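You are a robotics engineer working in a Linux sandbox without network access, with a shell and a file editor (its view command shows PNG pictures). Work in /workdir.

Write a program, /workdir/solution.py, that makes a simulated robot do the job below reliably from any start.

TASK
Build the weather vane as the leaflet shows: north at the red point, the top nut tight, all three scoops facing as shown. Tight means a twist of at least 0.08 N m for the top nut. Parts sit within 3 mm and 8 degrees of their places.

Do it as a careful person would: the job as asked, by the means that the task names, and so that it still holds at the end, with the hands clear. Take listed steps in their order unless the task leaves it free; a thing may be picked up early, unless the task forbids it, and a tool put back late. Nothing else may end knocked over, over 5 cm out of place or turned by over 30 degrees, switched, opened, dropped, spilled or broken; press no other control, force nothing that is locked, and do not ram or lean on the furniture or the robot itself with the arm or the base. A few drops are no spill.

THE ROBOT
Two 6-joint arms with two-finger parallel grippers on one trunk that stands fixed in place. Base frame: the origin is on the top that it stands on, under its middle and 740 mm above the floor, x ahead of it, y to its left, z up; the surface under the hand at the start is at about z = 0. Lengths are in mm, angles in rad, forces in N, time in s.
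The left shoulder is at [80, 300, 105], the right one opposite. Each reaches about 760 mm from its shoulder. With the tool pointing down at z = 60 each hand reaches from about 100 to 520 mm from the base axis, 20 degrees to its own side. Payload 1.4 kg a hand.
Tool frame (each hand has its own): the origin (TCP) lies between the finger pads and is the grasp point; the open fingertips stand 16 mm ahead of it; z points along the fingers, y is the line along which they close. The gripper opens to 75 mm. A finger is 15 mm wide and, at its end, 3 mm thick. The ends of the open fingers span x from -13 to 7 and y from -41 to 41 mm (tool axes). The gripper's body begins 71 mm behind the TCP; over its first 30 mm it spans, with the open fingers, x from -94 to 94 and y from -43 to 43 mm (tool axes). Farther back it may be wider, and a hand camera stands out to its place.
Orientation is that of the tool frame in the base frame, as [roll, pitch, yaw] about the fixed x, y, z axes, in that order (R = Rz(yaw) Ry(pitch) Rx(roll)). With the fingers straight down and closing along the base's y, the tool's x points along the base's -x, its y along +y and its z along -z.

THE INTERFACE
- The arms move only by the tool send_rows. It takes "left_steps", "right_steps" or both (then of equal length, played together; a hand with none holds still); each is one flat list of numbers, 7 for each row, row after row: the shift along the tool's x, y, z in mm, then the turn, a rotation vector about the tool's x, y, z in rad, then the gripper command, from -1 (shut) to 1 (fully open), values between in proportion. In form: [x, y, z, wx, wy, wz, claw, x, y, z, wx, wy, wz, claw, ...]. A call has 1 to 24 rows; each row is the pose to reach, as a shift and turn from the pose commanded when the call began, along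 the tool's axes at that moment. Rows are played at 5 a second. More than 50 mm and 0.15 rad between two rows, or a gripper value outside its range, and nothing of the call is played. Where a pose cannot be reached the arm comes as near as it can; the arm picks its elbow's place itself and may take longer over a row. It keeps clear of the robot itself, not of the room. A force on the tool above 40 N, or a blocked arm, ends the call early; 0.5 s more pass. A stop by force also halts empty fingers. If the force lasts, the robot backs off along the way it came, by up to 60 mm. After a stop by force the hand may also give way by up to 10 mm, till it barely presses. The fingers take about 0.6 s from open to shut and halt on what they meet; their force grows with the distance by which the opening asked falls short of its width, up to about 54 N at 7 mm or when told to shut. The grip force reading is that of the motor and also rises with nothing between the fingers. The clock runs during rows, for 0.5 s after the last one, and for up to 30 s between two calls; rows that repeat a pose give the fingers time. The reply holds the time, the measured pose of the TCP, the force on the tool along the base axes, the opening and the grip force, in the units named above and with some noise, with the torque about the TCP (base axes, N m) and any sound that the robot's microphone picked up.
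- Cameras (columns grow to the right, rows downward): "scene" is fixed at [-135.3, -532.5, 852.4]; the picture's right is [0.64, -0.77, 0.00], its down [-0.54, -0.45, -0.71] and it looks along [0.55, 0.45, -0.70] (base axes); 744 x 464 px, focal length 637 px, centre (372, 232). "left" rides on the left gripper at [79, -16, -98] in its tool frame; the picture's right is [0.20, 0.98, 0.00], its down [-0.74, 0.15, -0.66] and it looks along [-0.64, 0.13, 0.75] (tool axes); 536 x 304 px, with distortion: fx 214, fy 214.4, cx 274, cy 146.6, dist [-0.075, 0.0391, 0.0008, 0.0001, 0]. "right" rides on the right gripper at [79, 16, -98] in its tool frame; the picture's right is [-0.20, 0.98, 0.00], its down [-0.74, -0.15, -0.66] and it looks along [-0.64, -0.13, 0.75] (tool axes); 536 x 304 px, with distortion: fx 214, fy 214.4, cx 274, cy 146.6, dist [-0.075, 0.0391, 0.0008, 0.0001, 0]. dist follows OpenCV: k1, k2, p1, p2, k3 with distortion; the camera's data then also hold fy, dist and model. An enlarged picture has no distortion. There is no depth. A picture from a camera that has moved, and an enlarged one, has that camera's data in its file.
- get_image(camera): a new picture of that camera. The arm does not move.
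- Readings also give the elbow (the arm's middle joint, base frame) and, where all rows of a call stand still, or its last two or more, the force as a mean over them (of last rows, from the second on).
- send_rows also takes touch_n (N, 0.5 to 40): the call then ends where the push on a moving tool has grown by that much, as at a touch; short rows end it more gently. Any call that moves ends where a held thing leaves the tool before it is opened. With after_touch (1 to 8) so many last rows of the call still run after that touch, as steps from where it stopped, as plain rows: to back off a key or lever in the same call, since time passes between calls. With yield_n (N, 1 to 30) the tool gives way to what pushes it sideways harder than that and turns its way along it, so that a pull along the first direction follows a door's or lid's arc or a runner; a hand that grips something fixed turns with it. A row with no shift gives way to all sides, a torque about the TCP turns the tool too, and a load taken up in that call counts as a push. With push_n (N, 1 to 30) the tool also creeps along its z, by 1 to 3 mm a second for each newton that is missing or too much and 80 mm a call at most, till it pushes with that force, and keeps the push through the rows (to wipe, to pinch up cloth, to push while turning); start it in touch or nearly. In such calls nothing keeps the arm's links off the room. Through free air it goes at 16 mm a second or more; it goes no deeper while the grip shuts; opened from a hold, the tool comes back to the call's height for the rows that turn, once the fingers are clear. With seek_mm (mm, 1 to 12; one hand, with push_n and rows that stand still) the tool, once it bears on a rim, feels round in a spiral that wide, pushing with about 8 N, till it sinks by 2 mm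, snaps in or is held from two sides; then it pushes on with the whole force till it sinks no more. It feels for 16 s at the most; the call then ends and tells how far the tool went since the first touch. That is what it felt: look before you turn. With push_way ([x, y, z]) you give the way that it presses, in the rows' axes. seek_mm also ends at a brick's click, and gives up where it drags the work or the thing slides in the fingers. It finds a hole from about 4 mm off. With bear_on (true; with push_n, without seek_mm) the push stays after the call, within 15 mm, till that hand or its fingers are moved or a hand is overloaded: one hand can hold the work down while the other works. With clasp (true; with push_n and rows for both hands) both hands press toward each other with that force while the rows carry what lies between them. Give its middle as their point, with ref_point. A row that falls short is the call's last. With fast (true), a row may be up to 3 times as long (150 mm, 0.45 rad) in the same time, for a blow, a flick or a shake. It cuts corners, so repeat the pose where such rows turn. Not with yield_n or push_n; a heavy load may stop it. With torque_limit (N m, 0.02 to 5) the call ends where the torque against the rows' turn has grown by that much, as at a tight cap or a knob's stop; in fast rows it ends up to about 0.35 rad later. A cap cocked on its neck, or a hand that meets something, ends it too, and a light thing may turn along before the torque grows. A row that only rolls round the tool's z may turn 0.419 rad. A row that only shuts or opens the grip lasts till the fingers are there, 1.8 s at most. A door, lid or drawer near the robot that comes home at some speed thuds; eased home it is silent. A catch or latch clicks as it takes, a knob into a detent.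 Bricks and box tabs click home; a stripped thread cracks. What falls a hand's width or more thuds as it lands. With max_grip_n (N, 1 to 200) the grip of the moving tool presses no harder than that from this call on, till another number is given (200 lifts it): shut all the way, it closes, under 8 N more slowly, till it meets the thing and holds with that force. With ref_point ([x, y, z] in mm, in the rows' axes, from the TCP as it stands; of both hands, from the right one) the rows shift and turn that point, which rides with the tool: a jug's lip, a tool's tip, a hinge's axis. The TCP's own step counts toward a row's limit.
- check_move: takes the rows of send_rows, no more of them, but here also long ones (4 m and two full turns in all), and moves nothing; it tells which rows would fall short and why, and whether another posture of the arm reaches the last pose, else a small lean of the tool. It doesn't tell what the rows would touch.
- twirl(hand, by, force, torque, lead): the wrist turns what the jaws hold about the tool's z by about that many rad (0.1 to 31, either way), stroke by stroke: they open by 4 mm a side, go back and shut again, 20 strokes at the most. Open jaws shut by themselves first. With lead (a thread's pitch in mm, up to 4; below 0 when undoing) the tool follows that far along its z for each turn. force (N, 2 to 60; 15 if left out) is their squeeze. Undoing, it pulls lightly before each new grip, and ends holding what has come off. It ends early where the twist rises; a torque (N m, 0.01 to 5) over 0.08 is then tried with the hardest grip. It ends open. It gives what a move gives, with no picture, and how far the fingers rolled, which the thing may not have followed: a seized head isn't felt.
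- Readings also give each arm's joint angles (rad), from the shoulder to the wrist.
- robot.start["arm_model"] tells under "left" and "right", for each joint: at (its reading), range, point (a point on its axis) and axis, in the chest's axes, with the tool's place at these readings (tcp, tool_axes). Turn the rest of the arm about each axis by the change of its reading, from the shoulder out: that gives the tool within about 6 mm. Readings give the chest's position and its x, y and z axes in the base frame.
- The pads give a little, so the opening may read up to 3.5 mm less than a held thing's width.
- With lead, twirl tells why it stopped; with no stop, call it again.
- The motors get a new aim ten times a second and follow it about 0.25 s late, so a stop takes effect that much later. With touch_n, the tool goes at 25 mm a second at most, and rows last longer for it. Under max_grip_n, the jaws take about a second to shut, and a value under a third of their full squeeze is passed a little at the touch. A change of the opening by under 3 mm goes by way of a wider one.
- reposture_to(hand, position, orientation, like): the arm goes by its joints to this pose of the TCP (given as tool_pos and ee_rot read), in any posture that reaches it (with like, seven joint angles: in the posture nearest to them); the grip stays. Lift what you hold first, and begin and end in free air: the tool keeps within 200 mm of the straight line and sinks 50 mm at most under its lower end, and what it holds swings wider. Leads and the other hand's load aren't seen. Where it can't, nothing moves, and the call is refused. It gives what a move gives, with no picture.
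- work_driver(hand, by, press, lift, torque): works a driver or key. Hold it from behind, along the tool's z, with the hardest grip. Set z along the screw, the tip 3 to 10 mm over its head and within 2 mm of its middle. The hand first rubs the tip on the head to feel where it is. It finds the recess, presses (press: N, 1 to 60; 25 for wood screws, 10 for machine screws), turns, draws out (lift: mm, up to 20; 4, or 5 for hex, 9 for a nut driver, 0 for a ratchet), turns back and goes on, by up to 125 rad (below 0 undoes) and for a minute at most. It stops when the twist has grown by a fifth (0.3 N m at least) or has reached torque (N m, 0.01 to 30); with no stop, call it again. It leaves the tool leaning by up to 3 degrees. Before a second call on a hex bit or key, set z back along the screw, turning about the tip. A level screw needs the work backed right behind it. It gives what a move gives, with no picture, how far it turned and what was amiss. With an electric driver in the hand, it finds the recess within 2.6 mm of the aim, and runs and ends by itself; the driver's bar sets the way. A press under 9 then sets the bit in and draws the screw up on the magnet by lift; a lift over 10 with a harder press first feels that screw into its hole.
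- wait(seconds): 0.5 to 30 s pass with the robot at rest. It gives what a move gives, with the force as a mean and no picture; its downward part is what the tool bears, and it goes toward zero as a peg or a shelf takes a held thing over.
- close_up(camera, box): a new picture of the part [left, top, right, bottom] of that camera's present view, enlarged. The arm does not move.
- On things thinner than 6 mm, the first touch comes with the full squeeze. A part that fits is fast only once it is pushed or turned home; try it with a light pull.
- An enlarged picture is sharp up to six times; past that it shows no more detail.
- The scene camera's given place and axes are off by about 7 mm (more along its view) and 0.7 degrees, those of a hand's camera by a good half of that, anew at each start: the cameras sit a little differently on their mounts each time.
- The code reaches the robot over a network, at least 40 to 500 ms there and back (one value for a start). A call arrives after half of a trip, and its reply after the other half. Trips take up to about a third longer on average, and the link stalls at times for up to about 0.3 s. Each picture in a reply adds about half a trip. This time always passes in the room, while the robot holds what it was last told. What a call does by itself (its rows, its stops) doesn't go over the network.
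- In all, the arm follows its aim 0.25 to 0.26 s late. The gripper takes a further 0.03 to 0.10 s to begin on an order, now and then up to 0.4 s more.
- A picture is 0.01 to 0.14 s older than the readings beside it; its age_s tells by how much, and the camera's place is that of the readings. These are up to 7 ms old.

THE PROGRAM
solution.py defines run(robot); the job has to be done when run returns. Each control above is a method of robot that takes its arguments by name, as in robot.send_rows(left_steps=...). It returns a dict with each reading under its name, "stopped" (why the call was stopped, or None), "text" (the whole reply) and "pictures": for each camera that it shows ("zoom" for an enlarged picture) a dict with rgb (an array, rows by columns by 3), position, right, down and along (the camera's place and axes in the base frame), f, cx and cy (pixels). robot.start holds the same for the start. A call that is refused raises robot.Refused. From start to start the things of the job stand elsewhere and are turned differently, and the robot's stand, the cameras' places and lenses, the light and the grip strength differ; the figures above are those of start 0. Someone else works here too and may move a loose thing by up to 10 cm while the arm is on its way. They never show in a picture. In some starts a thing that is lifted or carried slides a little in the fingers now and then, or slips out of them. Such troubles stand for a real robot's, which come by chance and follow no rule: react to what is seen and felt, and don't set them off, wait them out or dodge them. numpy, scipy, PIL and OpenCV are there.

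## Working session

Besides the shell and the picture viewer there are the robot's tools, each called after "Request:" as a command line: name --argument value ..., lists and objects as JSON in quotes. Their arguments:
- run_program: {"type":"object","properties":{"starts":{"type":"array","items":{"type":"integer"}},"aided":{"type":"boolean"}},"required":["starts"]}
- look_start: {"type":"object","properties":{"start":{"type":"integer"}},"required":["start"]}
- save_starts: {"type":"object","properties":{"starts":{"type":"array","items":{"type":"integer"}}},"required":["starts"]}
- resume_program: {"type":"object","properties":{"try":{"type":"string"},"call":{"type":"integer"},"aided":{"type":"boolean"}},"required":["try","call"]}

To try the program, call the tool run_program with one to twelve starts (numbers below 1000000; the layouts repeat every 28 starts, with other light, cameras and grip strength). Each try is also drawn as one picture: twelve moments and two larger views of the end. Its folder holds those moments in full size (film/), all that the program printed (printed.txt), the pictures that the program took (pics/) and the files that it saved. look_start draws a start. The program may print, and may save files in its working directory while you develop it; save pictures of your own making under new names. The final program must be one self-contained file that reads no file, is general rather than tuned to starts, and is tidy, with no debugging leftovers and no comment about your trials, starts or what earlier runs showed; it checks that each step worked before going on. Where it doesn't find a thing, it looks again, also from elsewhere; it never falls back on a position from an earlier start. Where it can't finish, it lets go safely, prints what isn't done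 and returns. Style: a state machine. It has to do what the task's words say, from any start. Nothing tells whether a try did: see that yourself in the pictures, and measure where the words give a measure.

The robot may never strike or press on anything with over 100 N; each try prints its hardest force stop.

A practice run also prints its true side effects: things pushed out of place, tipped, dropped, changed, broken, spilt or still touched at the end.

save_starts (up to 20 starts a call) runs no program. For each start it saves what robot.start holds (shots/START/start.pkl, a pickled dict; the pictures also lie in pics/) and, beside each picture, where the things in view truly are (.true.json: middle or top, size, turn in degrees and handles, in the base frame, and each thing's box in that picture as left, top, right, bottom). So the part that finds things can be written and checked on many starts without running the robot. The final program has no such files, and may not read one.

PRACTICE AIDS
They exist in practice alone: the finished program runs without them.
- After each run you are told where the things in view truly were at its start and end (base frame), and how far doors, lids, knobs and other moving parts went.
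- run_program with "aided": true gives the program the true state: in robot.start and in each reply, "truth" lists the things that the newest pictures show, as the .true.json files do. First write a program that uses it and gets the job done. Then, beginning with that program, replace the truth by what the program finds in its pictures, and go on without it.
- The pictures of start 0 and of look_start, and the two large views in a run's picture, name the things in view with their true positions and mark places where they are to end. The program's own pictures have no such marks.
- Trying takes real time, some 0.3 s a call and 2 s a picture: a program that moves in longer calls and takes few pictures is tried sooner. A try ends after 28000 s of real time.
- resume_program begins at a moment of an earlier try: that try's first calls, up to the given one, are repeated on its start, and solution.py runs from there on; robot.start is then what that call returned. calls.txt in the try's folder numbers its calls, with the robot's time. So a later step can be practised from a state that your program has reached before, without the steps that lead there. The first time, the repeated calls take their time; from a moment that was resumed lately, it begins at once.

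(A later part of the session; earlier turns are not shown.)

```bash
cd /workdir && cat src/a_geom.py src/b_shape.py src/c_parts.py src/d_fit.py
```

```text
"""Builds the weather vane of the leaflet with two arms.

Lengths are in mm and angles in rad. A pose is a 4 x 4 matrix.
"""
import functools
import itertools

import cv2
import numpy as np
from scipy.optimize import least_squares
from scipy.spatial import ConvexHull, cKDTree
from scipy.spatial.transform import Rotation

X, Y, Z = np.eye(3)
DEG = np.pi / 180


# ---------------------------------------------------------------- poses

def rot(vector):
    return cv2.Rodrigues(np.asarray(vector, float))[0]


def rotvec(matrix):
    return Rotation.from_matrix(matrix[:3, :3]).as_rotvec()


def pose(position=(0, 0, 0), turn=np.eye(3)):
    out = np.eye(4)
    out[:3, :3] = turn
    out[:3, 3] = position
    return out


def inv(T):
    return pose(-T[:3, :3].T @ T[:3, 3], T[:3, :3].T)


def apply(T, points):
    return np.asarray(points, float) @ T[:3, :3].T + T[:3, 3]


def unit(v):
    v = np.asarray(v, float)
    return v / np.maximum(np.linalg.norm(v, axis=-1, keepdims=True), 1e-9)


def norm(v):
    return float(np.linalg.norm(v))


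def wrap(angle, period=2 * np.pi):
    return (angle + period / 2) % period - period / 2


def azimuth(v):
    return float(np.arctan2(v[1], v[0]))


def angle_between(a, b):
    return float(np.arctan2(norm(np.cross(a, b)), np.dot(a, b)))


def swing(a, b):
    """The shortest rotation that takes direction a to direction b."""
    axis = np.cross(a, b)
    if norm(axis) < 1e-9:
        axis = np.cross(a, X if abs(a[0]) < 0.9 else Y)
    return rot(unit(axis) * angle_between(a, b))


def shifted(T, shift):
    return pose(T[:3, 3] + shift, T[:3, :3])


def nudged(T, step):
    """T shifted by step[:3] and turned about its own origin by step[3:], along the outer axes."""
    return pose(T[:3, 3] + step[:3], rot(step[3:]) @ T[:3, :3])


def difference(T, origin):
    """The step that nudges origin onto T."""
    return np.r_[T[:3, 3] - origin[:3, 3], rotvec(T[:3, :3] @ origin[:3, :3].T)]


def turned_about(T, point, vector):
    R = rot(vector)
    return pose(point + R @ (T[:3, 3] - point), R @ T[:3, :3])


def upright(position, yaw=0.0):
    return pose(position, rot(Z * yaw))


def stiffness(shift, turn):
    """Information matrix of a pose that is known to within these spreads."""
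    return np.diag(1 / np.r_[np.ones(3) * shift, np.ones(3) * turn] ** 2)


# ---------------------------------------------------------------- shapes

def box(x, y, z):
    """Corners of a box; a number stands for a width about zero, a pair for two ends."""
    spans = [s if np.ndim(s) else (-s / 2, s / 2) for s in (x, y, z)]
    return np.array(list(itertools.product(*spans)), float)


def ring(radius, z, count=32):
    a = np.arange(count) * 2 * np.pi / count
    return np.c_[radius * np.cos(a), radius * np.sin(a), np.full(count, z)]


def lathe(profile, count=32):
    return np.vstack([ring(r, z, count) for r, z in profile])


def frame(width, depth, z, centre=(0, 0)):
    corners = np.array([[-1, -1], [1, -1], [1, 1], [-1, 1]]) * [width / 2, depth / 2] + centre
    return np.c_[corners, np.full(4, z)]


def grid(length, width, count=5):
    spots = itertools.product(np.linspace(-0.5, 0.5, count), repeat=2)
    return np.array([(x * length, y * width, 0) for x, y in spots])


def spun(points, angle):
    return points @ rot(Z * angle).T


def thinned(points, grain):
    return points[np.unique(np.round(points / grain), axis=0, return_index=True)[1]]


class Shape:
    """A rigid thing made of convex solids and of closed lines drawn on them.

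    solids: (corners, tone); lines: (corners, normal, tone). A line runs anticlockwise about
    its normal, and its tone is that of the area that it encloses.
    """

    def __init__(self, solids, lines=(), spacing=1.5, crease=50 * DEG):
        self.planes, self.corners, rows = [], [], []

        def sample(a, b, n1, n2, outward, sharp, tone):
            count = max(1, round(norm(b - a) / spacing))
            for t in (np.arange(count) + 0.5) / count:
                rows.append(np.r_[a + t * (b - a), (b - a) / count, n1, n2, outward, sharp, TONES.index(tone)])

        for corners, tone in solids:
            hull = ConvexHull(corners)
            self.planes.append(np.unique(hull.equations.round(6), axis=0))
            self.corners.append(corners[hull.vertices])
            normals = hull.equations[:, :3]
            for i, k in zip(*np.nonzero(hull.neighbors > np.arange(len(normals))[:, None])):
                n1, n2 = normals[i], normals[hull.neighbors[i, k]]
                if n1 @ n2 < 0.99999:
                    a, b = corners[np.delete(hull.simplices[i], k)]
                    sample(a, b, n1, n2, unit(n1 + n2), n1 @ n2 < np.cos(crease), tone)
        for corners, normal, tone in lines:
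            for a, b in zip(corners, np.roll(corners, -1, 0)):
                sample(a, b, normal, normal, unit(np.cross(b - a, normal)), 2, tone)
        rows = np.array(rows)
        self.points, self.along, self.n1, self.n2, self.outward = np.split(rows[:, :15], 5, 1)
        self.sharp, self.tone = rows[:, 15].astype(int), rows[:, 16].astype(int)
        low, high = np.vstack(self.corners).min(0), np.vstack(self.corners).max(0)
        self.middle, self.half = (low + high) / 2, (high - low) / 2
        self.balls = [(c.mean(0), np.linalg.norm(c - c.mean(0), axis=1).max()) for c in self.corners]

    def hides(self, eye, points, margin=0.0):
        """Which points lie behind the solids, grown by margin, as seen from eye."""
        hidden = np.zeros(len(points), bool)
        rays = points - eye
        length = np.linalg.norm(rays, axis=1)
        rays = rays / length[:, None]
        for planes, (centre, radius) in zip(self.planes, self.balls):
            near = ~hidden & (np.sum((centre - eye) ** 2) - (rays @ (centre - eye)) ** 2 < (radius + margin + 1) ** 2)
            if near.any():
                slope = rays[near] @ planes[:, :3].T
                slope[np.abs(slope) < 1e-9] = 1e-9
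                at = (margin - planes[:, 3] - planes[:, :3] @ eye) / slope
                enter = np.where(slope < 0, at, 0).max(1)
                leave = np.where(slope > 0, at, np.inf).min(1)
                hidden[near] = (enter < leave) & (enter < length[near])
        return hidden

    def outline(self, eye):
        """Indices of the edge samples that face eye, and which of them part two tones."""
        rays = eye - self.points
        f1, f2 = np.sum(rays * self.n1, 1), np.sum(rays * self.n2, 1)
        rim = (f1 > 0) != (f2 > 0)
        square = np.minimum(f1, f2) > 0.12 * np.linalg.norm(rays, axis=1)
        index = np.nonzero(rim | (square & (self.sharp > 0)))[0]
        return index, (rim | (self.sharp == 2))[index]

    def skin(self):
        """Points all over the surface, about 2 mm apart."""
        patches = []
        for corners in self.corners:
            for a, b, c in corners[ConvexHull(corners).simplices]:
                count = int(max(norm(b - a), norm(c - a), norm(c - b)) / 1.5) + 1
                u, v = np.array(np.triu_indices(count + 1)) / count
                patches.append(a + np.outer(u, b - a) + np.outer(1 - v, c - a))
        return thinned(np.vstack(patches), 2)

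    def tree(self):
        return cKDTree(self.skin)

    def filling(self):
        """Balls (x, y, z, radius) that stand for the shape when it is carried."""
        points = thinned(self.skin, 7)
        return np.c_[points, np.ones(len(points))]

    def gap(self, points, within):
        """Distance of points from the shape; where it is over within, a smaller one may be given."""
        gap = np.linalg.norm(np.maximum(np.abs(points - self.middle) - self.half, 0), axis=-1)
        near = gap < within
        if near.any():
            gap[near] = self.tree.query(points[near], eps=0.05)[0]
        return gap


class Block:
    """A convex obstacle of which only the room that it takes matters."""

    def __init__(self, corners):
        self.planes = np.unique(ConvexHull(corners).equations.round(6), axis=0)

    def gap(self, points, within):
        depths = points @ self.planes[:, :3].T + self.planes[:, 3]
        return depths.max(-1)


# How a tone stands out from what lies round it, as weights of log red, green and blue.
CONTRAST = {
    'any': (0, 0, 0),
    'dark': (-0.33, -0.33, -0.33),
    'light': (0.33, 0.33, 0.33),
    'orange': (0.5, 0, -0.5),
    'red': (0.6, -0.6, 0),
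    'blue': (-0.6, 0, 0.6),
    'green': (-0.7, 0.7, 0),
    'yellow': (0.2, 0.3, -0.5),
    'wood': (0.9, 0, -0.9),
}
TONES = list(CONTRAST)
CONTRASTS = np.array(list(CONTRAST.values()), np.float32)


# ---------------------------------------------------------------- the kit

BOARD_TOP = 11.0
DISC_TOP, SOCKET_TOP, SOCKET_RING, SHOULDER, MAST_TOP = 17.0, 28.6, 62.0, 147.0, 158.0
WHEEL_RING, WHEEL_SOCKET_TOP = 66.0, 18.0
STEM_BACK, STEM_END = -7.1, -38.0
RACK_X, RACK_TOP = 145.0, 16.0


def base_shape():
    """The compass base; its origin lies on the board and its x points north."""
    solids = [(lathe([(78, 0), (80, 2), (80, DISC_TOP - 2), (79.4, DISC_TOP - 0.6), (78, DISC_TOP)], 96), 'any'),
              (lathe([(4, DISC_TOP), (4, SHOULDER - 1), (3.2, SHOULDER)], 20), 'any'),
              (lathe([(2.9, SHOULDER), (2.9, MAST_TOP - 1), (2, MAST_TOP)], 20), 'any')]
    lines, star = [], []
    for turn in np.arange(4) * np.pi / 2:
        socket = box((SOCKET_RING - 6.75, SOCKET_RING + 6.75), 23.4, (DISC_TOP, SOCKET_TOP))
        solids.append((spun(socket, turn), 'dark'))
        lines.append((spun(frame(5.4, 14.4, SOCKET_TOP, (SOCKET_RING, 0)), turn), Z, 'any'))
        star.append(spun(np.array([[51.3, 0, DISC_TOP], [11.8, 11.8, DISC_TOP]]), turn))
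    return Shape(solids, lines + [(np.vstack(star), Z, 'dark')], 2.5)


def sign_shape(tone):
    """A sign faces along x; its origin is the foot of its tab."""
    plate = np.vstack([box(5, 32.6, (12.7, 45.3)), box(3.6, 34, (12.7, 45.3)), box(3.6, 32.6, (12, 46))])
    return Shape([(plate, tone), (box(5, 12.2, (0, 12.5)), tone)])


def tube_shape(radius, height, tone, solids=(), lines=()):
    bores = [(ring(4.3, height), Z, 'dark'), (ring(4.3, 0)[::-1], -Z, 'dark')]
    return Shape([(lathe([(radius, 0), (radius, height)]), tone), *solids], [*bores, *lines])


def arrow_shape():
    def section(x, width, height):
        return box((x, x), width, (20.5 - height / 2, 20.5 + height / 2))

    shaft = np.vstack([section(-46, 4.5, 7.5), section(64, 4.5, 7.5)])
    head = np.vstack([section(63.2, 8.5, 25), section(90, 7.5, 0.5)])
    tail = np.vstack([section(-45, 3, 6.5), section(-60.7, 3, 34), section(-88.3, 3, 34)])
    return tube_shape(9.5, 45, 'dark', [(part, 'dark') for part in (shaft, head, tail)])


def wheel_shape():
    solids, lines = [], []
    for turn in np.arange(3) * 2 * np.pi / 3:
        solids.append((spun(box((11, WHEEL_RING - 7), 8, (0.5, 7.5)), turn), 'any'))
        solids.append((spun(box((WHEEL_RING - 7.4, WHEEL_RING + 7.4), 14.8, (0, WHEEL_SOCKET_TOP)), turn), 'any'))
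        lines.append((spun(frame(7.4, 7.4, WHEEL_SOCKET_TOP, (WHEEL_RING, 0)), turn), Z, 'dark'))
    return tube_shape(12, 20, 'any', solids, lines)


def nut_shape():
    return Shape([(lathe([(11.3, 0), (13, 1.8), (13, 17.3), (11.5, 19), (5.5, 22)]), 'blue')], spacing=1)


def scoop_shape():
    """A scoop opens along x and has its stem below; its origin is the middle of its rim."""
    forward_turn = rot(Y * np.pi / 2).T
    cup = lathe([(20 * np.cos(a), -20 * np.sin(a)) for a in np.linspace(0, 1.45, 9)], 40) @ forward_turn
    stem = box((STEM_BACK - 3.2, STEM_BACK + 3.2), 6.4, (STEM_END, -17))
    return Shape([(cup, 'orange'), (stem, 'orange')], [(ring(18.5, 0, 40) @ forward_turn, X, 'any')])


BASE = base_shape()
SHAPES = {'south': sign_shape('blue'), 'north': sign_shape('red'), 'west': sign_shape('green'),
          'east': sign_shape('yellow'), 'sleeve': tube_shape(9, 65, 'any'), 'arrow': arrow_shape(),
          'wheel': wheel_shape(), 'nut': nut_shape(), 'scoop': scoop_shape()}


# ---------------------------------------------------------------- pictures and fitting

def behind_balls(balls, eye, points):
    """Which points cannot be seen from eye for the balls (x, y, z, radius)."""
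    rays, centres = points - eye, balls[:, :3] - eye
    length = np.linalg.norm(rays, axis=1)
    rays = rays / length[:, None]
    middle = unit(rays.mean(0))
    distance = np.linalg.norm(centres, axis=1)
    cone = np.arccos(min(1, (rays @ middle).min())) + np.arcsin(np.minimum(balls[:, 3] / distance, 1))
    near = (centres @ middle > distance * np.cos(np.minimum(cone, np.pi))) & (distance > balls[:, 3])
    along = rays @ centres[near].T
    inside = distance[near] ** 2 - along ** 2 < balls[near, 3] ** 2
    return np.any(inside & (along > 0) & (along < length[:, None]), 1)


class View:
    """A picture without distortion, the pose of its camera, and what may block the sight."""

    def __init__(self, picture):
        rgb = np.ascontiguousarray(picture['rgb'], np.uint8)
        self.f, self.centre = float(picture['f']), np.array([picture['cx'], picture['cy']], float) - 0.5
        if 'dist' in picture:
            given = np.array([[self.f, 0, self.centre[0]], [0, picture['fy'], self.centre[1]], [0, 0, 1]])
            ideal = np.array([[self.f, 0, self.centre[0]], [0, self.f, self.centre[1]], [0, 0, 1]])
            rgb = cv2.undistort(rgb, given, np.asarray(picture['dist'], float), None, ideal)
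        self.rgb = rgb
        self.size = np.array(rgb.shape[1::-1])
        self.log = np.log(cv2.GaussianBlur(rgb.astype(np.float32), (0, 0), 0.7) + 14)
        axes = np.c_[picture['right'], picture['down'], picture['along']]
        self.pose = pose(picture['position'], Rotation.from_matrix(axes).as_matrix())
        self.blockers, self.balls = [], np.zeros((0, 4))

    @property
    def eye(self):
        return self.pose[:3, 3]

    def project(self, points):
        local = apply(inv(self.pose), points)
        return local[..., :2] / np.maximum(local[..., 2:], 1e-3) * self.f + self.centre

    def rays(self, pixels):
        flat = (np.asarray(pixels, float) - self.centre) / self.f
        return unit(np.concatenate([flat, np.ones_like(flat[..., :1])], -1)) @ self.pose[:3, :3].T

    def on_level(self, pixels, z):
        rays = self.rays(pixels)
        return self.eye + rays * (z - self.eye[2]) / np.minimum(rays[..., 2:], -1e-3)

    def sees(self, points, border=3):
        pixels = self.project(points)
        seen = np.all((pixels > border) & (pixels < self.size - 1 - border), 1)
        seen &= (points - self.eye) @ self.pose[:3, 2] > 20
        for shape, T, margin in self.blockers:
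            if seen.any():
                back = inv(T)
                seen[seen] = ~shape.hides(apply(back, self.eye), apply(back, points[seen]), margin)
        if seen.any():
            seen[seen] = ~behind_balls(self.balls, self.eye, points[seen])
        return seen

    def sample(self, image, pixels):
        pixels = pixels.astype(np.float32)
        return cv2.remap(image, pixels[..., 0], pixels[..., 1], cv2.INTER_LINEAR, borderMode=cv2.BORDER_REPLICATE)


class Trace:
    """The visible edges of a shape in one view, with the picture's edges across each of them."""

    def __init__(self, shape, T, view, reach, most=260):
        eye = apply(inv(T), view.eye)
        index, toned = shape.outline(eye)
        keep = view.sees(apply(T, shape.points[index]))
        index, toned = index[keep], toned[keep]
        lifted = shape.points[index] + 0.05 * shape.outward[index]
        keep = ~shape.hides(eye, lifted + 0.3 * unit(eye - lifted), -0.02)
        index, toned = index[keep], toned[keep]
        points = apply(T, shape.points[index])
        pixels = view.project(points)
        along = view.project(points + shape.along[index] @ T[:3, :3].T) - pixels
        total = np.cumsum(np.linalg.norm(along, axis=1))
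        self.view, self.count = view, 0
        if len(index) < 4 or total[-1] < 12:
            return
        marks = np.linspace(0, total[-1], int(min(most, total[-1] / 2.5)) + 1)[:-1] + 1
        pick = np.unique(np.searchsorted(total, marks))
        index, toned, points, pixels, along = index[pick], toned[pick], points[pick], pixels[pick], unit(along[pick])
        beside = shape.points[index] + 0.5 * shape.outward[index]
        toned &= (shape.sharp[index] == 2) | ~shape.hides(eye, beside + 200 * unit(beside - eye))
        normal = along[:, ::-1] * [1, -1]
        out = view.project(points + 0.2 * shape.outward[index] @ T[:3, :3].T) - pixels
        normal *= np.where(np.sum(normal * out, 1) < 0, -1, 1)[:, None]
        self.count, self.index, self.local = len(index), index, shape.points[index]
        self.pixels, self.normal = pixels, normal
        self.weight = np.where(toned, 1.0, 0.5)
        self.scale = view.f / np.median((points - view.eye) @ view.pose[:3, 2])
        self.tones = np.where(toned, shape.tone[index], 0)
        if reach:
            self.search(along, self.tones, int(np.clip(reach * self.scale, 4, 70)))

    def search(self, along, tones, reach):
        steps = np.arange(-reach - 2, reach + 3)
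        line = self.pixels[:, None] + steps[:, None] * self.normal[:, None]
        profile = sum(self.view.sample(self.view.log, line + k * along[:, None]) for k in (-1.5, 0, 1.5)) / 3
        fall = profile[:, :-2] - profile[:, 2:]
        plain = np.sqrt(np.mean(fall ** 2, 2))
        signed = np.einsum('nkc,nc->nk', fall, CONTRASTS[tones])
        edge = np.where(tones[:, None] > 0, np.maximum(signed, 0), plain)
        left, middle, right = edge[:, :-2], edge[:, 1:-1], edge[:, 2:]
        peak = np.where((middle > left) & (middle >= right), middle, 0)
        best = np.argsort(-peak, 1)[:, :5]
        left, middle, right, peak = (np.take_along_axis(a, best, 1) for a in (left, middle, right, peak))
        self.offsets = best - reach + np.clip(0.5 * (left - right) / np.minimum(left - 2 * middle + right, -1e-6), -1, 1)
        floor = 0.03 + 1.5 * np.median(plain)
        self.strength = peak ** 2 / (peak ** 2 + floor ** 2) * (peak / (peak[:, :1] + 1e-6)) ** 0.3

    def residuals(self, T, blur):
        """Misfit of each sample in pixels, its weight, and its change with a nudge of T."""
        view = self.view
        points = apply(T, self.local)
        local = apply(inv(view.pose), points)
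        flat = local[:, :2] / local[:, 2:]
        gaps = self.offsets - np.sum((flat * view.f + view.centre - self.pixels) * self.normal, 1)[:, None]
        likely = self.strength * np.exp(-0.5 * (gaps / blur) ** 2)
        best = likely.argmax(1)[:, None]
        pull = np.c_[self.normal, -np.sum(self.normal * flat, 1)] * (view.f / local[:, 2:]) @ view.pose[:3, :3].T
        return (np.take_along_axis(gaps, best, 1)[:, 0], likely.max(1) * self.weight,
                np.c_[pull, np.cross(points - T[:3, 3], pull)])


class Fit:
    """A fitted pose, the share of its edges that the pictures bear out, and how well it is known."""

    def __init__(self, T, score=0.0, info=np.zeros((6, 6)), count=0):
        self.pose, self.score, self.info, self.count = T, score, info, count


def fit(shape, start, views, prior, reaches=(6, 3, 1.5), most=260, anchor=None):
    """Moves a shape from start until its edges lie on those in the views.

    prior is the information that holds it to anchor (start, if none is given); reaches are the
    distances in mm over which edges are sought, round by round.
    """
    T, anchor = start, start if anchor is None else anchor
    for reach in reaches:
        traces = [t for t in (Trace(shape, T, view, reach, most) for view in views) if t.count]
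        if not traces:
            return Fit(start)
        for share in (0.6, 0.45, 0.3, 0.2):
            info, pull = np.zeros((6, 6)), np.zeros(6)
            for trace in traces:
                blur = max(share * reach * trace.scale, 1.0)
                gap, weight, change = trace.residuals(T, blur)
                weight = weight / (blur ** 2 * max(1, trace.count / 40))
                info += (change.T * weight) @ change
                pull += change.T @ (weight * gap)
            T = nudged(T, np.linalg.solve(info + prior, pull - prior @ difference(T, anchor)))
    support = sum(t.residuals(T, max(1.0, 0.3 * t.scale))[1].sum() for t in traces)
    return Fit(T, support / sum(t.weight.sum() for t in traces), info, sum(t.count for t in traces))


def slide(shape, starts, view, reach, keep=3, grain=1.2):
    """Slides each of the starting poses across the view, up to reach mm, and returns the best few."""
    middle = np.mean([apply(T, shape.points.mean(0)) for T in starts], 0)
    depth = (middle - view.eye) @ view.pose[:3, 2]
    if depth < 30:
        return []
    shrink = min(1.0, depth / view.f / grain)
    small = cv2.resize(view.log, None, fx=shrink, fy=shrink, interpolation=cv2.INTER_AREA)
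    small = cv2.GaussianBlur(small, (0, 0), 0.8)
    gx, gy = (cv2.Sobel(small, cv2.CV_32F, *d, scale=0.25) for d in ((1, 0), (0, 1)))
    span = int(np.ceil(reach * view.f / depth * shrink))
    layers, found = {}, []

    def layer(tone, sector):
        if (tone, sector) not in layers:
            a = sector * np.pi / 8
            fall, across = -(gx * np.cos(a) + gy * np.sin(a)), gy * np.cos(a) - gx * np.sin(a)
            size = np.maximum(fall @ CONTRASTS[tone], 0) if tone else np.sqrt(np.mean(fall ** 2, 2))
            size = size ** 2 / (size ** 2 + 0.05 ** 2 + 2 * np.mean(across ** 2, 2))
            layers[tone, sector] = np.pad(size.astype(np.float32), span + 1, constant_values=0.15)
        return layers[tone, sector]

    for T in starts:
        trace = Trace(shape, T, view, None, 140)
        if trace.count < 8:
            continue
        spots = np.round((trace.pixels + 0.5) * shrink - 0.5).astype(int) + 1
        sectors = np.round(np.arctan2(trace.normal[:, 1], trace.normal[:, 0]) * 8 / np.pi).astype(int)
        total = 0
        for (u, v), sector, tone, weight in zip(spots, sectors, trace.tones, trace.weight):
            total = total + weight * layer(tone, sector % (16 if tone else 8))[v:v + 2 * span + 1, u:u + 2 * span + 1]
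        total = total / (trace.weight.sum() + 6)
        v, u = np.unravel_index(total.argmax(), total.shape)
        shift = view.pose[:3, :2] @ (np.array([u, v]) - span) * depth / view.f / shrink
        found.append(Fit(shifted(T, shift), float(total.max())))
    return sorted(found, key=lambda f: -f.score)[:keep]
```

```bash
cd /workdir && cat src/e_kin.py src/f_arm.py
```

```text
# ---------------------------------------------------------------- the arms' build

UPPER_ARM, FOREARM, WRIST, HAND = 264.0, np.array([245.0, 0, 60]), 74.0, np.array([44.0, 0, 166.3])
DOWN = np.diag([-1.0, 1, -1])
# Joints as used here: heading, shoulder, elbow, wrist pitch, wrist yaw, roll.
LOWEST = np.array([-2.58, -1.535, 0.035, -1.535, -1.535, -2.059])
HIGHEST = np.array([2.58, 2.059, 3.054, 1.535, 1.535, 2.059])
REACH_LOW, REACH_HIGH = np.r_[-2.0, -0.75, LOWEST[2:] + 0.06], np.r_[2.0, HIGHEST[1:] - 0.06]


def about(axis, angles):
    """Rotation matrices about the x, y or z axis (0, 1 or 2), one for each angle."""
    out = np.zeros(np.shape(angles) + (3, 3))
    i, k = (axis + 1) % 3, (axis + 2) % 3
    out[..., axis, axis] = 1
    out[..., i, i] = out[..., k, k] = np.cos(angles)
    out[..., k, i] = np.sin(angles)
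    out[..., i, k] = -out[..., k, i]
    return out


def chain(side, q):
    """Shoulder, elbow, wrist, the wrist's rotation and the tool's pose for joint angles q (..., 6)."""
    q = np.moveaxis(np.asarray(q, float), -1, 0)
    R = about(2, q[0])
    shoulder = np.array([60, 300 * side, 105]) + 20 * R[..., 0]
    R = R @ about(1, q[1])
    elbow = shoulder + UPPER_ARM * R[..., 2]
    R = R @ about(1, q[2] - np.pi / 2)
    wrist = elbow + R @ FOREARM
    cuff = R @ about(1, q[3] - np.pi / 2)
    R = cuff @ about(0, q[4]) @ about(2, q[5]) @ DOWN
    tool = np.zeros(R.shape[:-2] + (4, 4))
    tool[..., :3, :3], tool[..., :3, 3], tool[..., 3, 3] = R, wrist - WRIST * cuff[..., 2] + R @ HAND, 1
    return shoulder, elbow, wrist, cuff, tool


def forward(side, q):
    return chain(side, q)[4]


def inverse(side, T):
    """Joint angles for tool poses T (..., 4, 4); nan where the arm is too short."""
    R = T[..., :3, :3]
    reach = T[..., :3, 3] - R @ HAND - [60, 300 * side, 105]
    heading = np.arctan2(reach[..., 1], reach[..., 0])
    R = about(2, -heading) @ R @ DOWN
    pitch = np.arctan2(R[..., 0, 2], R[..., 2, 2])
    yaw = -np.arcsin(np.clip(R[..., 1, 2], -1, 1))
    roll = np.arctan2(R[..., 1, 0], R[..., 1, 1])
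    out = np.hypot(reach[..., 0], reach[..., 1]) - 20 + WRIST * np.sin(pitch)
    up = reach[..., 2] + WRIST * np.cos(pitch)
    span = np.hypot(out, up)
    cosine = (UPPER_ARM ** 2 + span ** 2 - FOREARM @ FOREARM) / (2 * UPPER_ARM * span)
    shoulder = np.arctan2(out, up) - np.arccos(np.where(np.abs(cosine) < 1, cosine, np.nan))
    fore = np.arctan2(FOREARM[2], FOREARM[0]) - np.arctan2(up - UPPER_ARM * np.cos(shoulder),
                                                           out - UPPER_ARM * np.sin(shoulder))
    return np.stack([heading, shoulder, fore - shoulder + np.pi / 2, pitch - fore + np.pi / 2, yaw, roll], -1)


def slack(q):
    """How far the joints are from their ends, at the least."""
    return np.nan_to_num(np.minimum(q - LOWEST, HIGHEST - q).min(-1), nan=-1)


def comfort(q):
    """How far the joints are inside the range that is planned with."""
    return np.nan_to_num(np.minimum(q - REACH_LOW, REACH_HIGH - q).min(-1), nan=-1)


def leaning(position, heading, lean):
    """A tool pose whose fingers point down, leant forward along heading, and close across it."""
    return pose(position, rot(Z * heading) @ rot(-Y * lean) @ DOWN)


def sag(side, q):
    """How far the weight of the links bends each joint beyond its reading."""
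    shoulder, elbow, wrist, cuff, tool = chain(side, q)
    axes, position = tool[..., :3, :3], tool[..., :3, 3]
    knuckle = position - axes @ HAND
    weights = [(1.3, (shoulder + elbow) / 2), (1.0, (elbow + wrist) / 2), (0.45, wrist + cuff @ [30, 0, -59]),
               (0.4, knuckle), (0.7, position + axes @ [-35, 0, -90])]
    joints = [(shoulder, cuff[..., 1], 0.06), (elbow, cuff[..., 1], 0.17), (wrist, cuff[..., 1], 0.13),
              (knuckle, cuff[..., 0], 0.75), (knuckle, -axes[..., 2], 0.1)]
    bends = [np.zeros(np.shape(q)[:-1])]
    for i, (point, axis, give) in enumerate(joints):
        moment = sum(mass * (centre - point) for mass, centre in weights[i:])
        bends.append(give * DEG * 0.00981 * (moment[..., 0] * axis[..., 1] - moment[..., 1] * axis[..., 0]))
    return np.stack(bends, -1)


def finger_shape(opening):
    """The two fingers as the hand's camera sees them."""
    tip = np.array([[7, 0, 16], [7, 1.25, 16], [-4.5, 0, 16], [-4.5, 2.25, 16], [-18.2, 0, 3],
                    [8.8, 0, -25], [6.8, 8.5, -25], [-33.2, 0, -25], [-33.2, 8, -25]])
    root = np.array([[6.3, 0.1, 3], [-17.7, 0.1, 2.5], [16.8, 1.5, -56], [7.3, 24, -56], [-63.2, 1.5, -56],
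                     [-63.2, 22.5, -56]])
    return Shape([((part + [0, opening / 2, 0]) * [1, way, 1], 'dark') for part in (tip, root) for way in (1, -1)],
                 crease=np.pi)


def finger_balls():
    """Balls (x, y, z, radius) that fill one finger whose pad lies in the plane y = 0."""
    balls = []
    for z in (14.5, 12, 9, 5.5, 1.5, -3, -8, -14, -21, -29, -38, -48, -58):
        back = np.interp(z, [-58, -40, -20, 3, 16], [-90, -50, -31, -17, -5])
        radius = np.interp(z, [-58, -20, 0, 16], [13.5, 6, 2.8, 1.6])
        count = int(np.ceil((8 - back - 2 * radius) / (1.4 * radius + 1))) + 1
        balls += [(x, radius, z, radius) for x in np.linspace(back + radius, 8 - radius, count)]
    return np.array(balls)


FINGER_BALLS = finger_balls()
BODY_BALLS = np.array([(x, y, -80, 12) for x in np.linspace(-84, -4, 6) for y in np.linspace(-33, 33, 5)]
                      + [(-44, 0, z, 32) for z in (-105, -130, -155, -180)] + [(-82, 0, -100, 18)]
                      + [(x, 0, -112 + x / 7, 10) for x in (-5, 10, 25, 40, 55)])


def finger_pair(opening):
    finger = FINGER_BALLS + [0, opening / 2, 0, 0]
    return np.vstack([finger, finger * [1, -1, 1, 1]])


def hand_balls(side, opening):
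    return np.vstack([finger_pair(opening), BODY_BALLS, [(83, -16 * side, -104, 19)]])


def placed(balls, T):
    return np.c_[apply(T, balls[:, :3]), balls[:, 3]]


# ---------------------------------------------------------------- moving an arm

class Setback(Exception):
    """A step went wrong; the job may go on after a new look."""


# Spreads of an arm's errors: six joint zeros, the pose of its foot and the pose of its camera.
SPREADS = np.r_[np.array([0.4, 0.5, 1.5, 2, 2, 2.5]) * DEG, 6, 4, 2.5, np.array([0.2, 0.4, 0.2]) * DEG,
                3, 3, 3, np.array([0.2, 0.3, 0.2]) * DEG]
USUAL_ERRORS = np.r_[np.zeros(10), -0.85 * DEG, np.zeros(7)]
JOINT_SPRINGS = np.array([80, 80, 80, 10, 10, 10]) * 1000.0


class Link:
    """The robot and its latest readings, which both arms share."""

    def __init__(self, robot):
        self.robot = robot
        self.note(robot.start)

    def note(self, reply):
        self.readings = reply
        self.poses = {name: pose(reply[f'{name}_tool_pos'],
                                 Rotation.from_euler('xyz', reply[f'{name}_ee_rot']).as_matrix())
                      for name in ('left', 'right')}


class Arm:
    """One arm. Joint angles are as read; poses are true ones unless they are called read."""

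    def __init__(self, link, name):
        self.link, self.name, self.side = link, name, 1 if name == 'left' else -1
        self.aim, self.opening = self.read_pose(), 75.0
        picture = link.robot.start['pictures'][name]
        view = View(picture)
        self.mount, self.lens = inv(self.aim) @ view.pose, (view.f, view.centre + 0.5, view.size)
        self.errors, self.sightings, self.fingers = USUAL_ERRORS.copy(), [], None
        self.held, self.grip = None, np.eye(4)

    def reading(self, what):
        return self.link.readings[f'{self.name}_{what}']

    def read_pose(self):
        return self.link.poses[self.name]

    @property
    def q(self):
        return inverse(self.side, self.read_pose())

    @property
    def tool(self):
        return self.tool_at(self.q)

    def foot(self, errors):
        return shifted(turned_about(np.eye(4), np.array([60, 300 * self.side, 60]), errors[9:12]), errors[6:9])

    def tool_at(self, q, errors=None):
        errors = self.errors if errors is None else errors
        return self.foot(errors) @ forward(self.side, q + errors[:6] + sag(self.side, q))

    def camera(self, errors=None):
        """The camera's pose in the tool's frame."""
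        errors = self.errors if errors is None else errors
        return nudged(self.mount, errors[12:])

    def joints(self, T):
        q = inverse(self.side, inv(self.foot(self.errors)) @ T) - self.errors[:6]
        return q - sag(self.side, q)

    def load(self, opening=None):
        """Balls round the hand and round what it holds, in the tool's frame."""
        balls = hand_balls(self.side, self.reading('grip_width') if opening is None else opening)
        return np.vstack([balls, placed(self.held.shape.filling, self.grip)]) if self.held else balls

    def balls(self, q, load):
        """Centres (n, balls, 3) and radii of the load's balls and then of the links', for joint angles (n, 6)."""
        q = np.atleast_2d(q)
        shoulder, elbow, wrist, cuff, tool = chain(self.side, q + self.errors[:6] + sag(self.side, q))
        links = [wrist + cuff @ [x, 0, -WRIST] for x in (70, 40)]
        links += [wrist + t * (elbow - wrist) for t in (0, 0.2, 0.4, 0.6, 0.8)]
        links += [elbow + t * (shoulder - elbow) for t in (0, 0.2, 0.4, 0.6, 0.8)]
        riding = load[:, :3] @ tool[:, :3, :3].transpose(0, 2, 1) + tool[:, None, :3, 3]
        centres = apply(self.foot(self.errors), np.concatenate([riding, np.stack(links, 1)], 1))
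        return centres, np.r_[load[:, 3], 38, 38, 45, 42, 42, 42, 50, 52, 45, 42, 42, 45]

    def body(self, q=None, load=None):
        """Balls (x, y, z, radius) round the whole arm, at one or more postures."""
        centres, radii = self.balls(self.q if q is None else q, self.load() if load is None else load)
        return np.c_[centres.reshape(-1, 3), np.tile(radii, len(centres))]

    def play(self, read_poses, rest=0, **options):
        """Plays one row for each read pose. Returns why the robot stopped, if it did."""
        read_poses = list(read_poses) + [read_poses[-1]] * rest
        claw = float(np.clip(self.opening / 37.5 - 1, -1, 1))
        for first in range(0, len(read_poses), 24):
            chunk = read_poses[first:first + 24]
            steps = [inv(self.aim) @ T for T in chunk]
            rows = [float(value) for D in steps for value in (*D[:3, 3], *rotvec(D), claw)]
            reply = self.link.robot.send_rows(**{f'{self.name}_steps': rows}, **options)
            self.link.note(reply)
            self.aim = chunk[-1]
            if reply['stopped'] or 'push_n' in options or 'yield_n' in options:
                self.aim = self.read_pose()
                return reply['stopped']
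            if 'out of reach' in reply['text']:
                self.aim = self.read_pose()
                return 'out of reach'
        return None

    def rows(self, route, pace):
        """Read poses along a route of joint angles, eased at both ends, at most pace mm apart."""
        route = np.vstack([inverse(self.side, self.aim), route])
        fine = np.vstack([np.linspace(a, b, 12, endpoint=False) for a, b in zip(route, route[1:])] + [route[-1]])
        poses = forward(self.side, fine)
        shifts = np.linalg.norm(np.diff(poses[:, :3, 3], axis=0), axis=1)
        turns = Rotation.from_matrix(poses[1:, :3, :3] @ poses[:-1, :3, :3].transpose(0, 2, 1)).magnitude()
        clock = np.r_[0, np.cumsum(np.maximum(shifts / pace, turns / min(0.135, pace / 150)) + 1e-9)]
        speeds = np.r_[0.5, np.ones(int(np.ceil(clock[-1])) - 1), 0.5] if clock[-1] > 1 else np.ones(1)
        ticks = np.cumsum(speeds) / speeds.sum() * clock[-1]
        return list(forward(self.side, np.stack([np.interp(ticks, clock, column) for column in fine.T], -1)))

    def follow(self, route, pace=40, rest=0, **options):
        """Goes along a route of joint angles through free air."""
        stopped = self.play(self.rows(route, pace), rest, **options)
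        miss = difference(self.aim, self.read_pose())
        if stopped or norm(miss[:3]) > 20 or norm(miss[3:]) > 6 * DEG:
            self.aim = self.read_pose()
            raise Setback(f'the {self.name} arm was held up ({stopped})')

    def line(self, T):
        """Joint angles along the straight way to a pose."""
        start = self.tool_at(inverse(self.side, self.aim))
        step = difference(T, start)
        count = int(max(norm(step[:3]) / 15, norm(step[3:]) / 0.08)) + 1
        route = self.joints(np.array([nudged(start, step * k / count) for k in range(1, count + 1)]))
        if slack(route).min() < 0:
            raise Setback(f'the {self.name} arm cannot reach that far')
        return route

    def glide(self, T, pace=15, rest=0):
        self.follow(self.line(T), pace, rest)

    def settle(self, T, within=0.8, tries=2):
        """Brings the tool to a pose close by, making up for the friction in the joints."""
        for _ in range(tries):
            miss = difference(T, self.tool)
            if norm(miss[:3]) < within and norm(miss[3:]) < within * DEG:
                break
            self.glide(nudged(self.tool_at(inverse(self.side, self.aim)), 0.7 * miss), 6, 2)

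    def pressing(self, T, point, force):
        """The read pose to command so that the tool, held at T by what it touches at point, pushes with force."""
        q = self.joints(T)
        tools = forward(self.side, q + np.vstack([np.zeros(6), 1e-4 * np.eye(6)]))
        places = tools @ np.r_[apply(inv(T), point), 1]
        torques = (places[1:, :3] - places[0, :3]) @ force / 1e-4
        return forward(self.side, q + torques / JOINT_SPRINGS)

    def set_jaws(self, opening, rest=0, **options):
        self.opening = opening
        self.play([self.aim], rest, **options)

    def blind(self, local):
        """Which points, given in the camera's frame, are out of its picture or behind the open hand."""
        f, centre, size = self.lens
        pixels = local[..., :2] / np.maximum(local[..., 2:], 1) * f + centre
        mask = np.ones(size[::-1], np.uint8)
        mask[14:-40, 20:-20] = 0
        for *place, radius in placed(finger_pair(75), inv(self.camera())):
            spot = np.array(place[:2]) / place[2] * f + centre
            cv2.circle(mask, tuple(spot.astype(int)), int(radius / place[2] * f + 7), 1, -1)
        pixels = np.clip(np.nan_to_num(pixels), 0, size - 1).astype(int)
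        return mask[pixels[..., 1], pixels[..., 0]] > 0

    def look(self, points=None, border=12):
        """A picture of the hand's camera, enlarged round the points if there are any."""
        f, centre, size = self.lens
        if points is None:
            picture = self.link.robot.get_image(camera=self.name)['pictures'][self.name]
        else:
            local = apply(inv(self.tool @ self.camera()), points)
            flat = local[:, :2] / np.maximum(local[:, 2:], 20)
            square = np.minimum(np.sum(flat ** 2, 1, keepdims=True), 2)
            pixels = np.clip(flat * (1 - 0.075 * square + 0.039 * square ** 2) * f + centre, 0, size)
            low, high = pixels.min(0), pixels.max(0)
            half = np.clip(np.max(((high - low) / 2 + border) / size), 0.09, 0.5) * size
            middle = np.clip((low + high) / 2, half, size - half)
            frame = [int(round(value)) for value in (*(middle - half), *(middle + half))]
            picture = self.link.robot.close_up(camera=self.name, box=frame)['pictures']['zoom']
        view = View(picture)
        self.link.poses[self.name] = view.pose @ inv(self.mount)
        view.pose = self.tool @ self.camera()
        return view
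```

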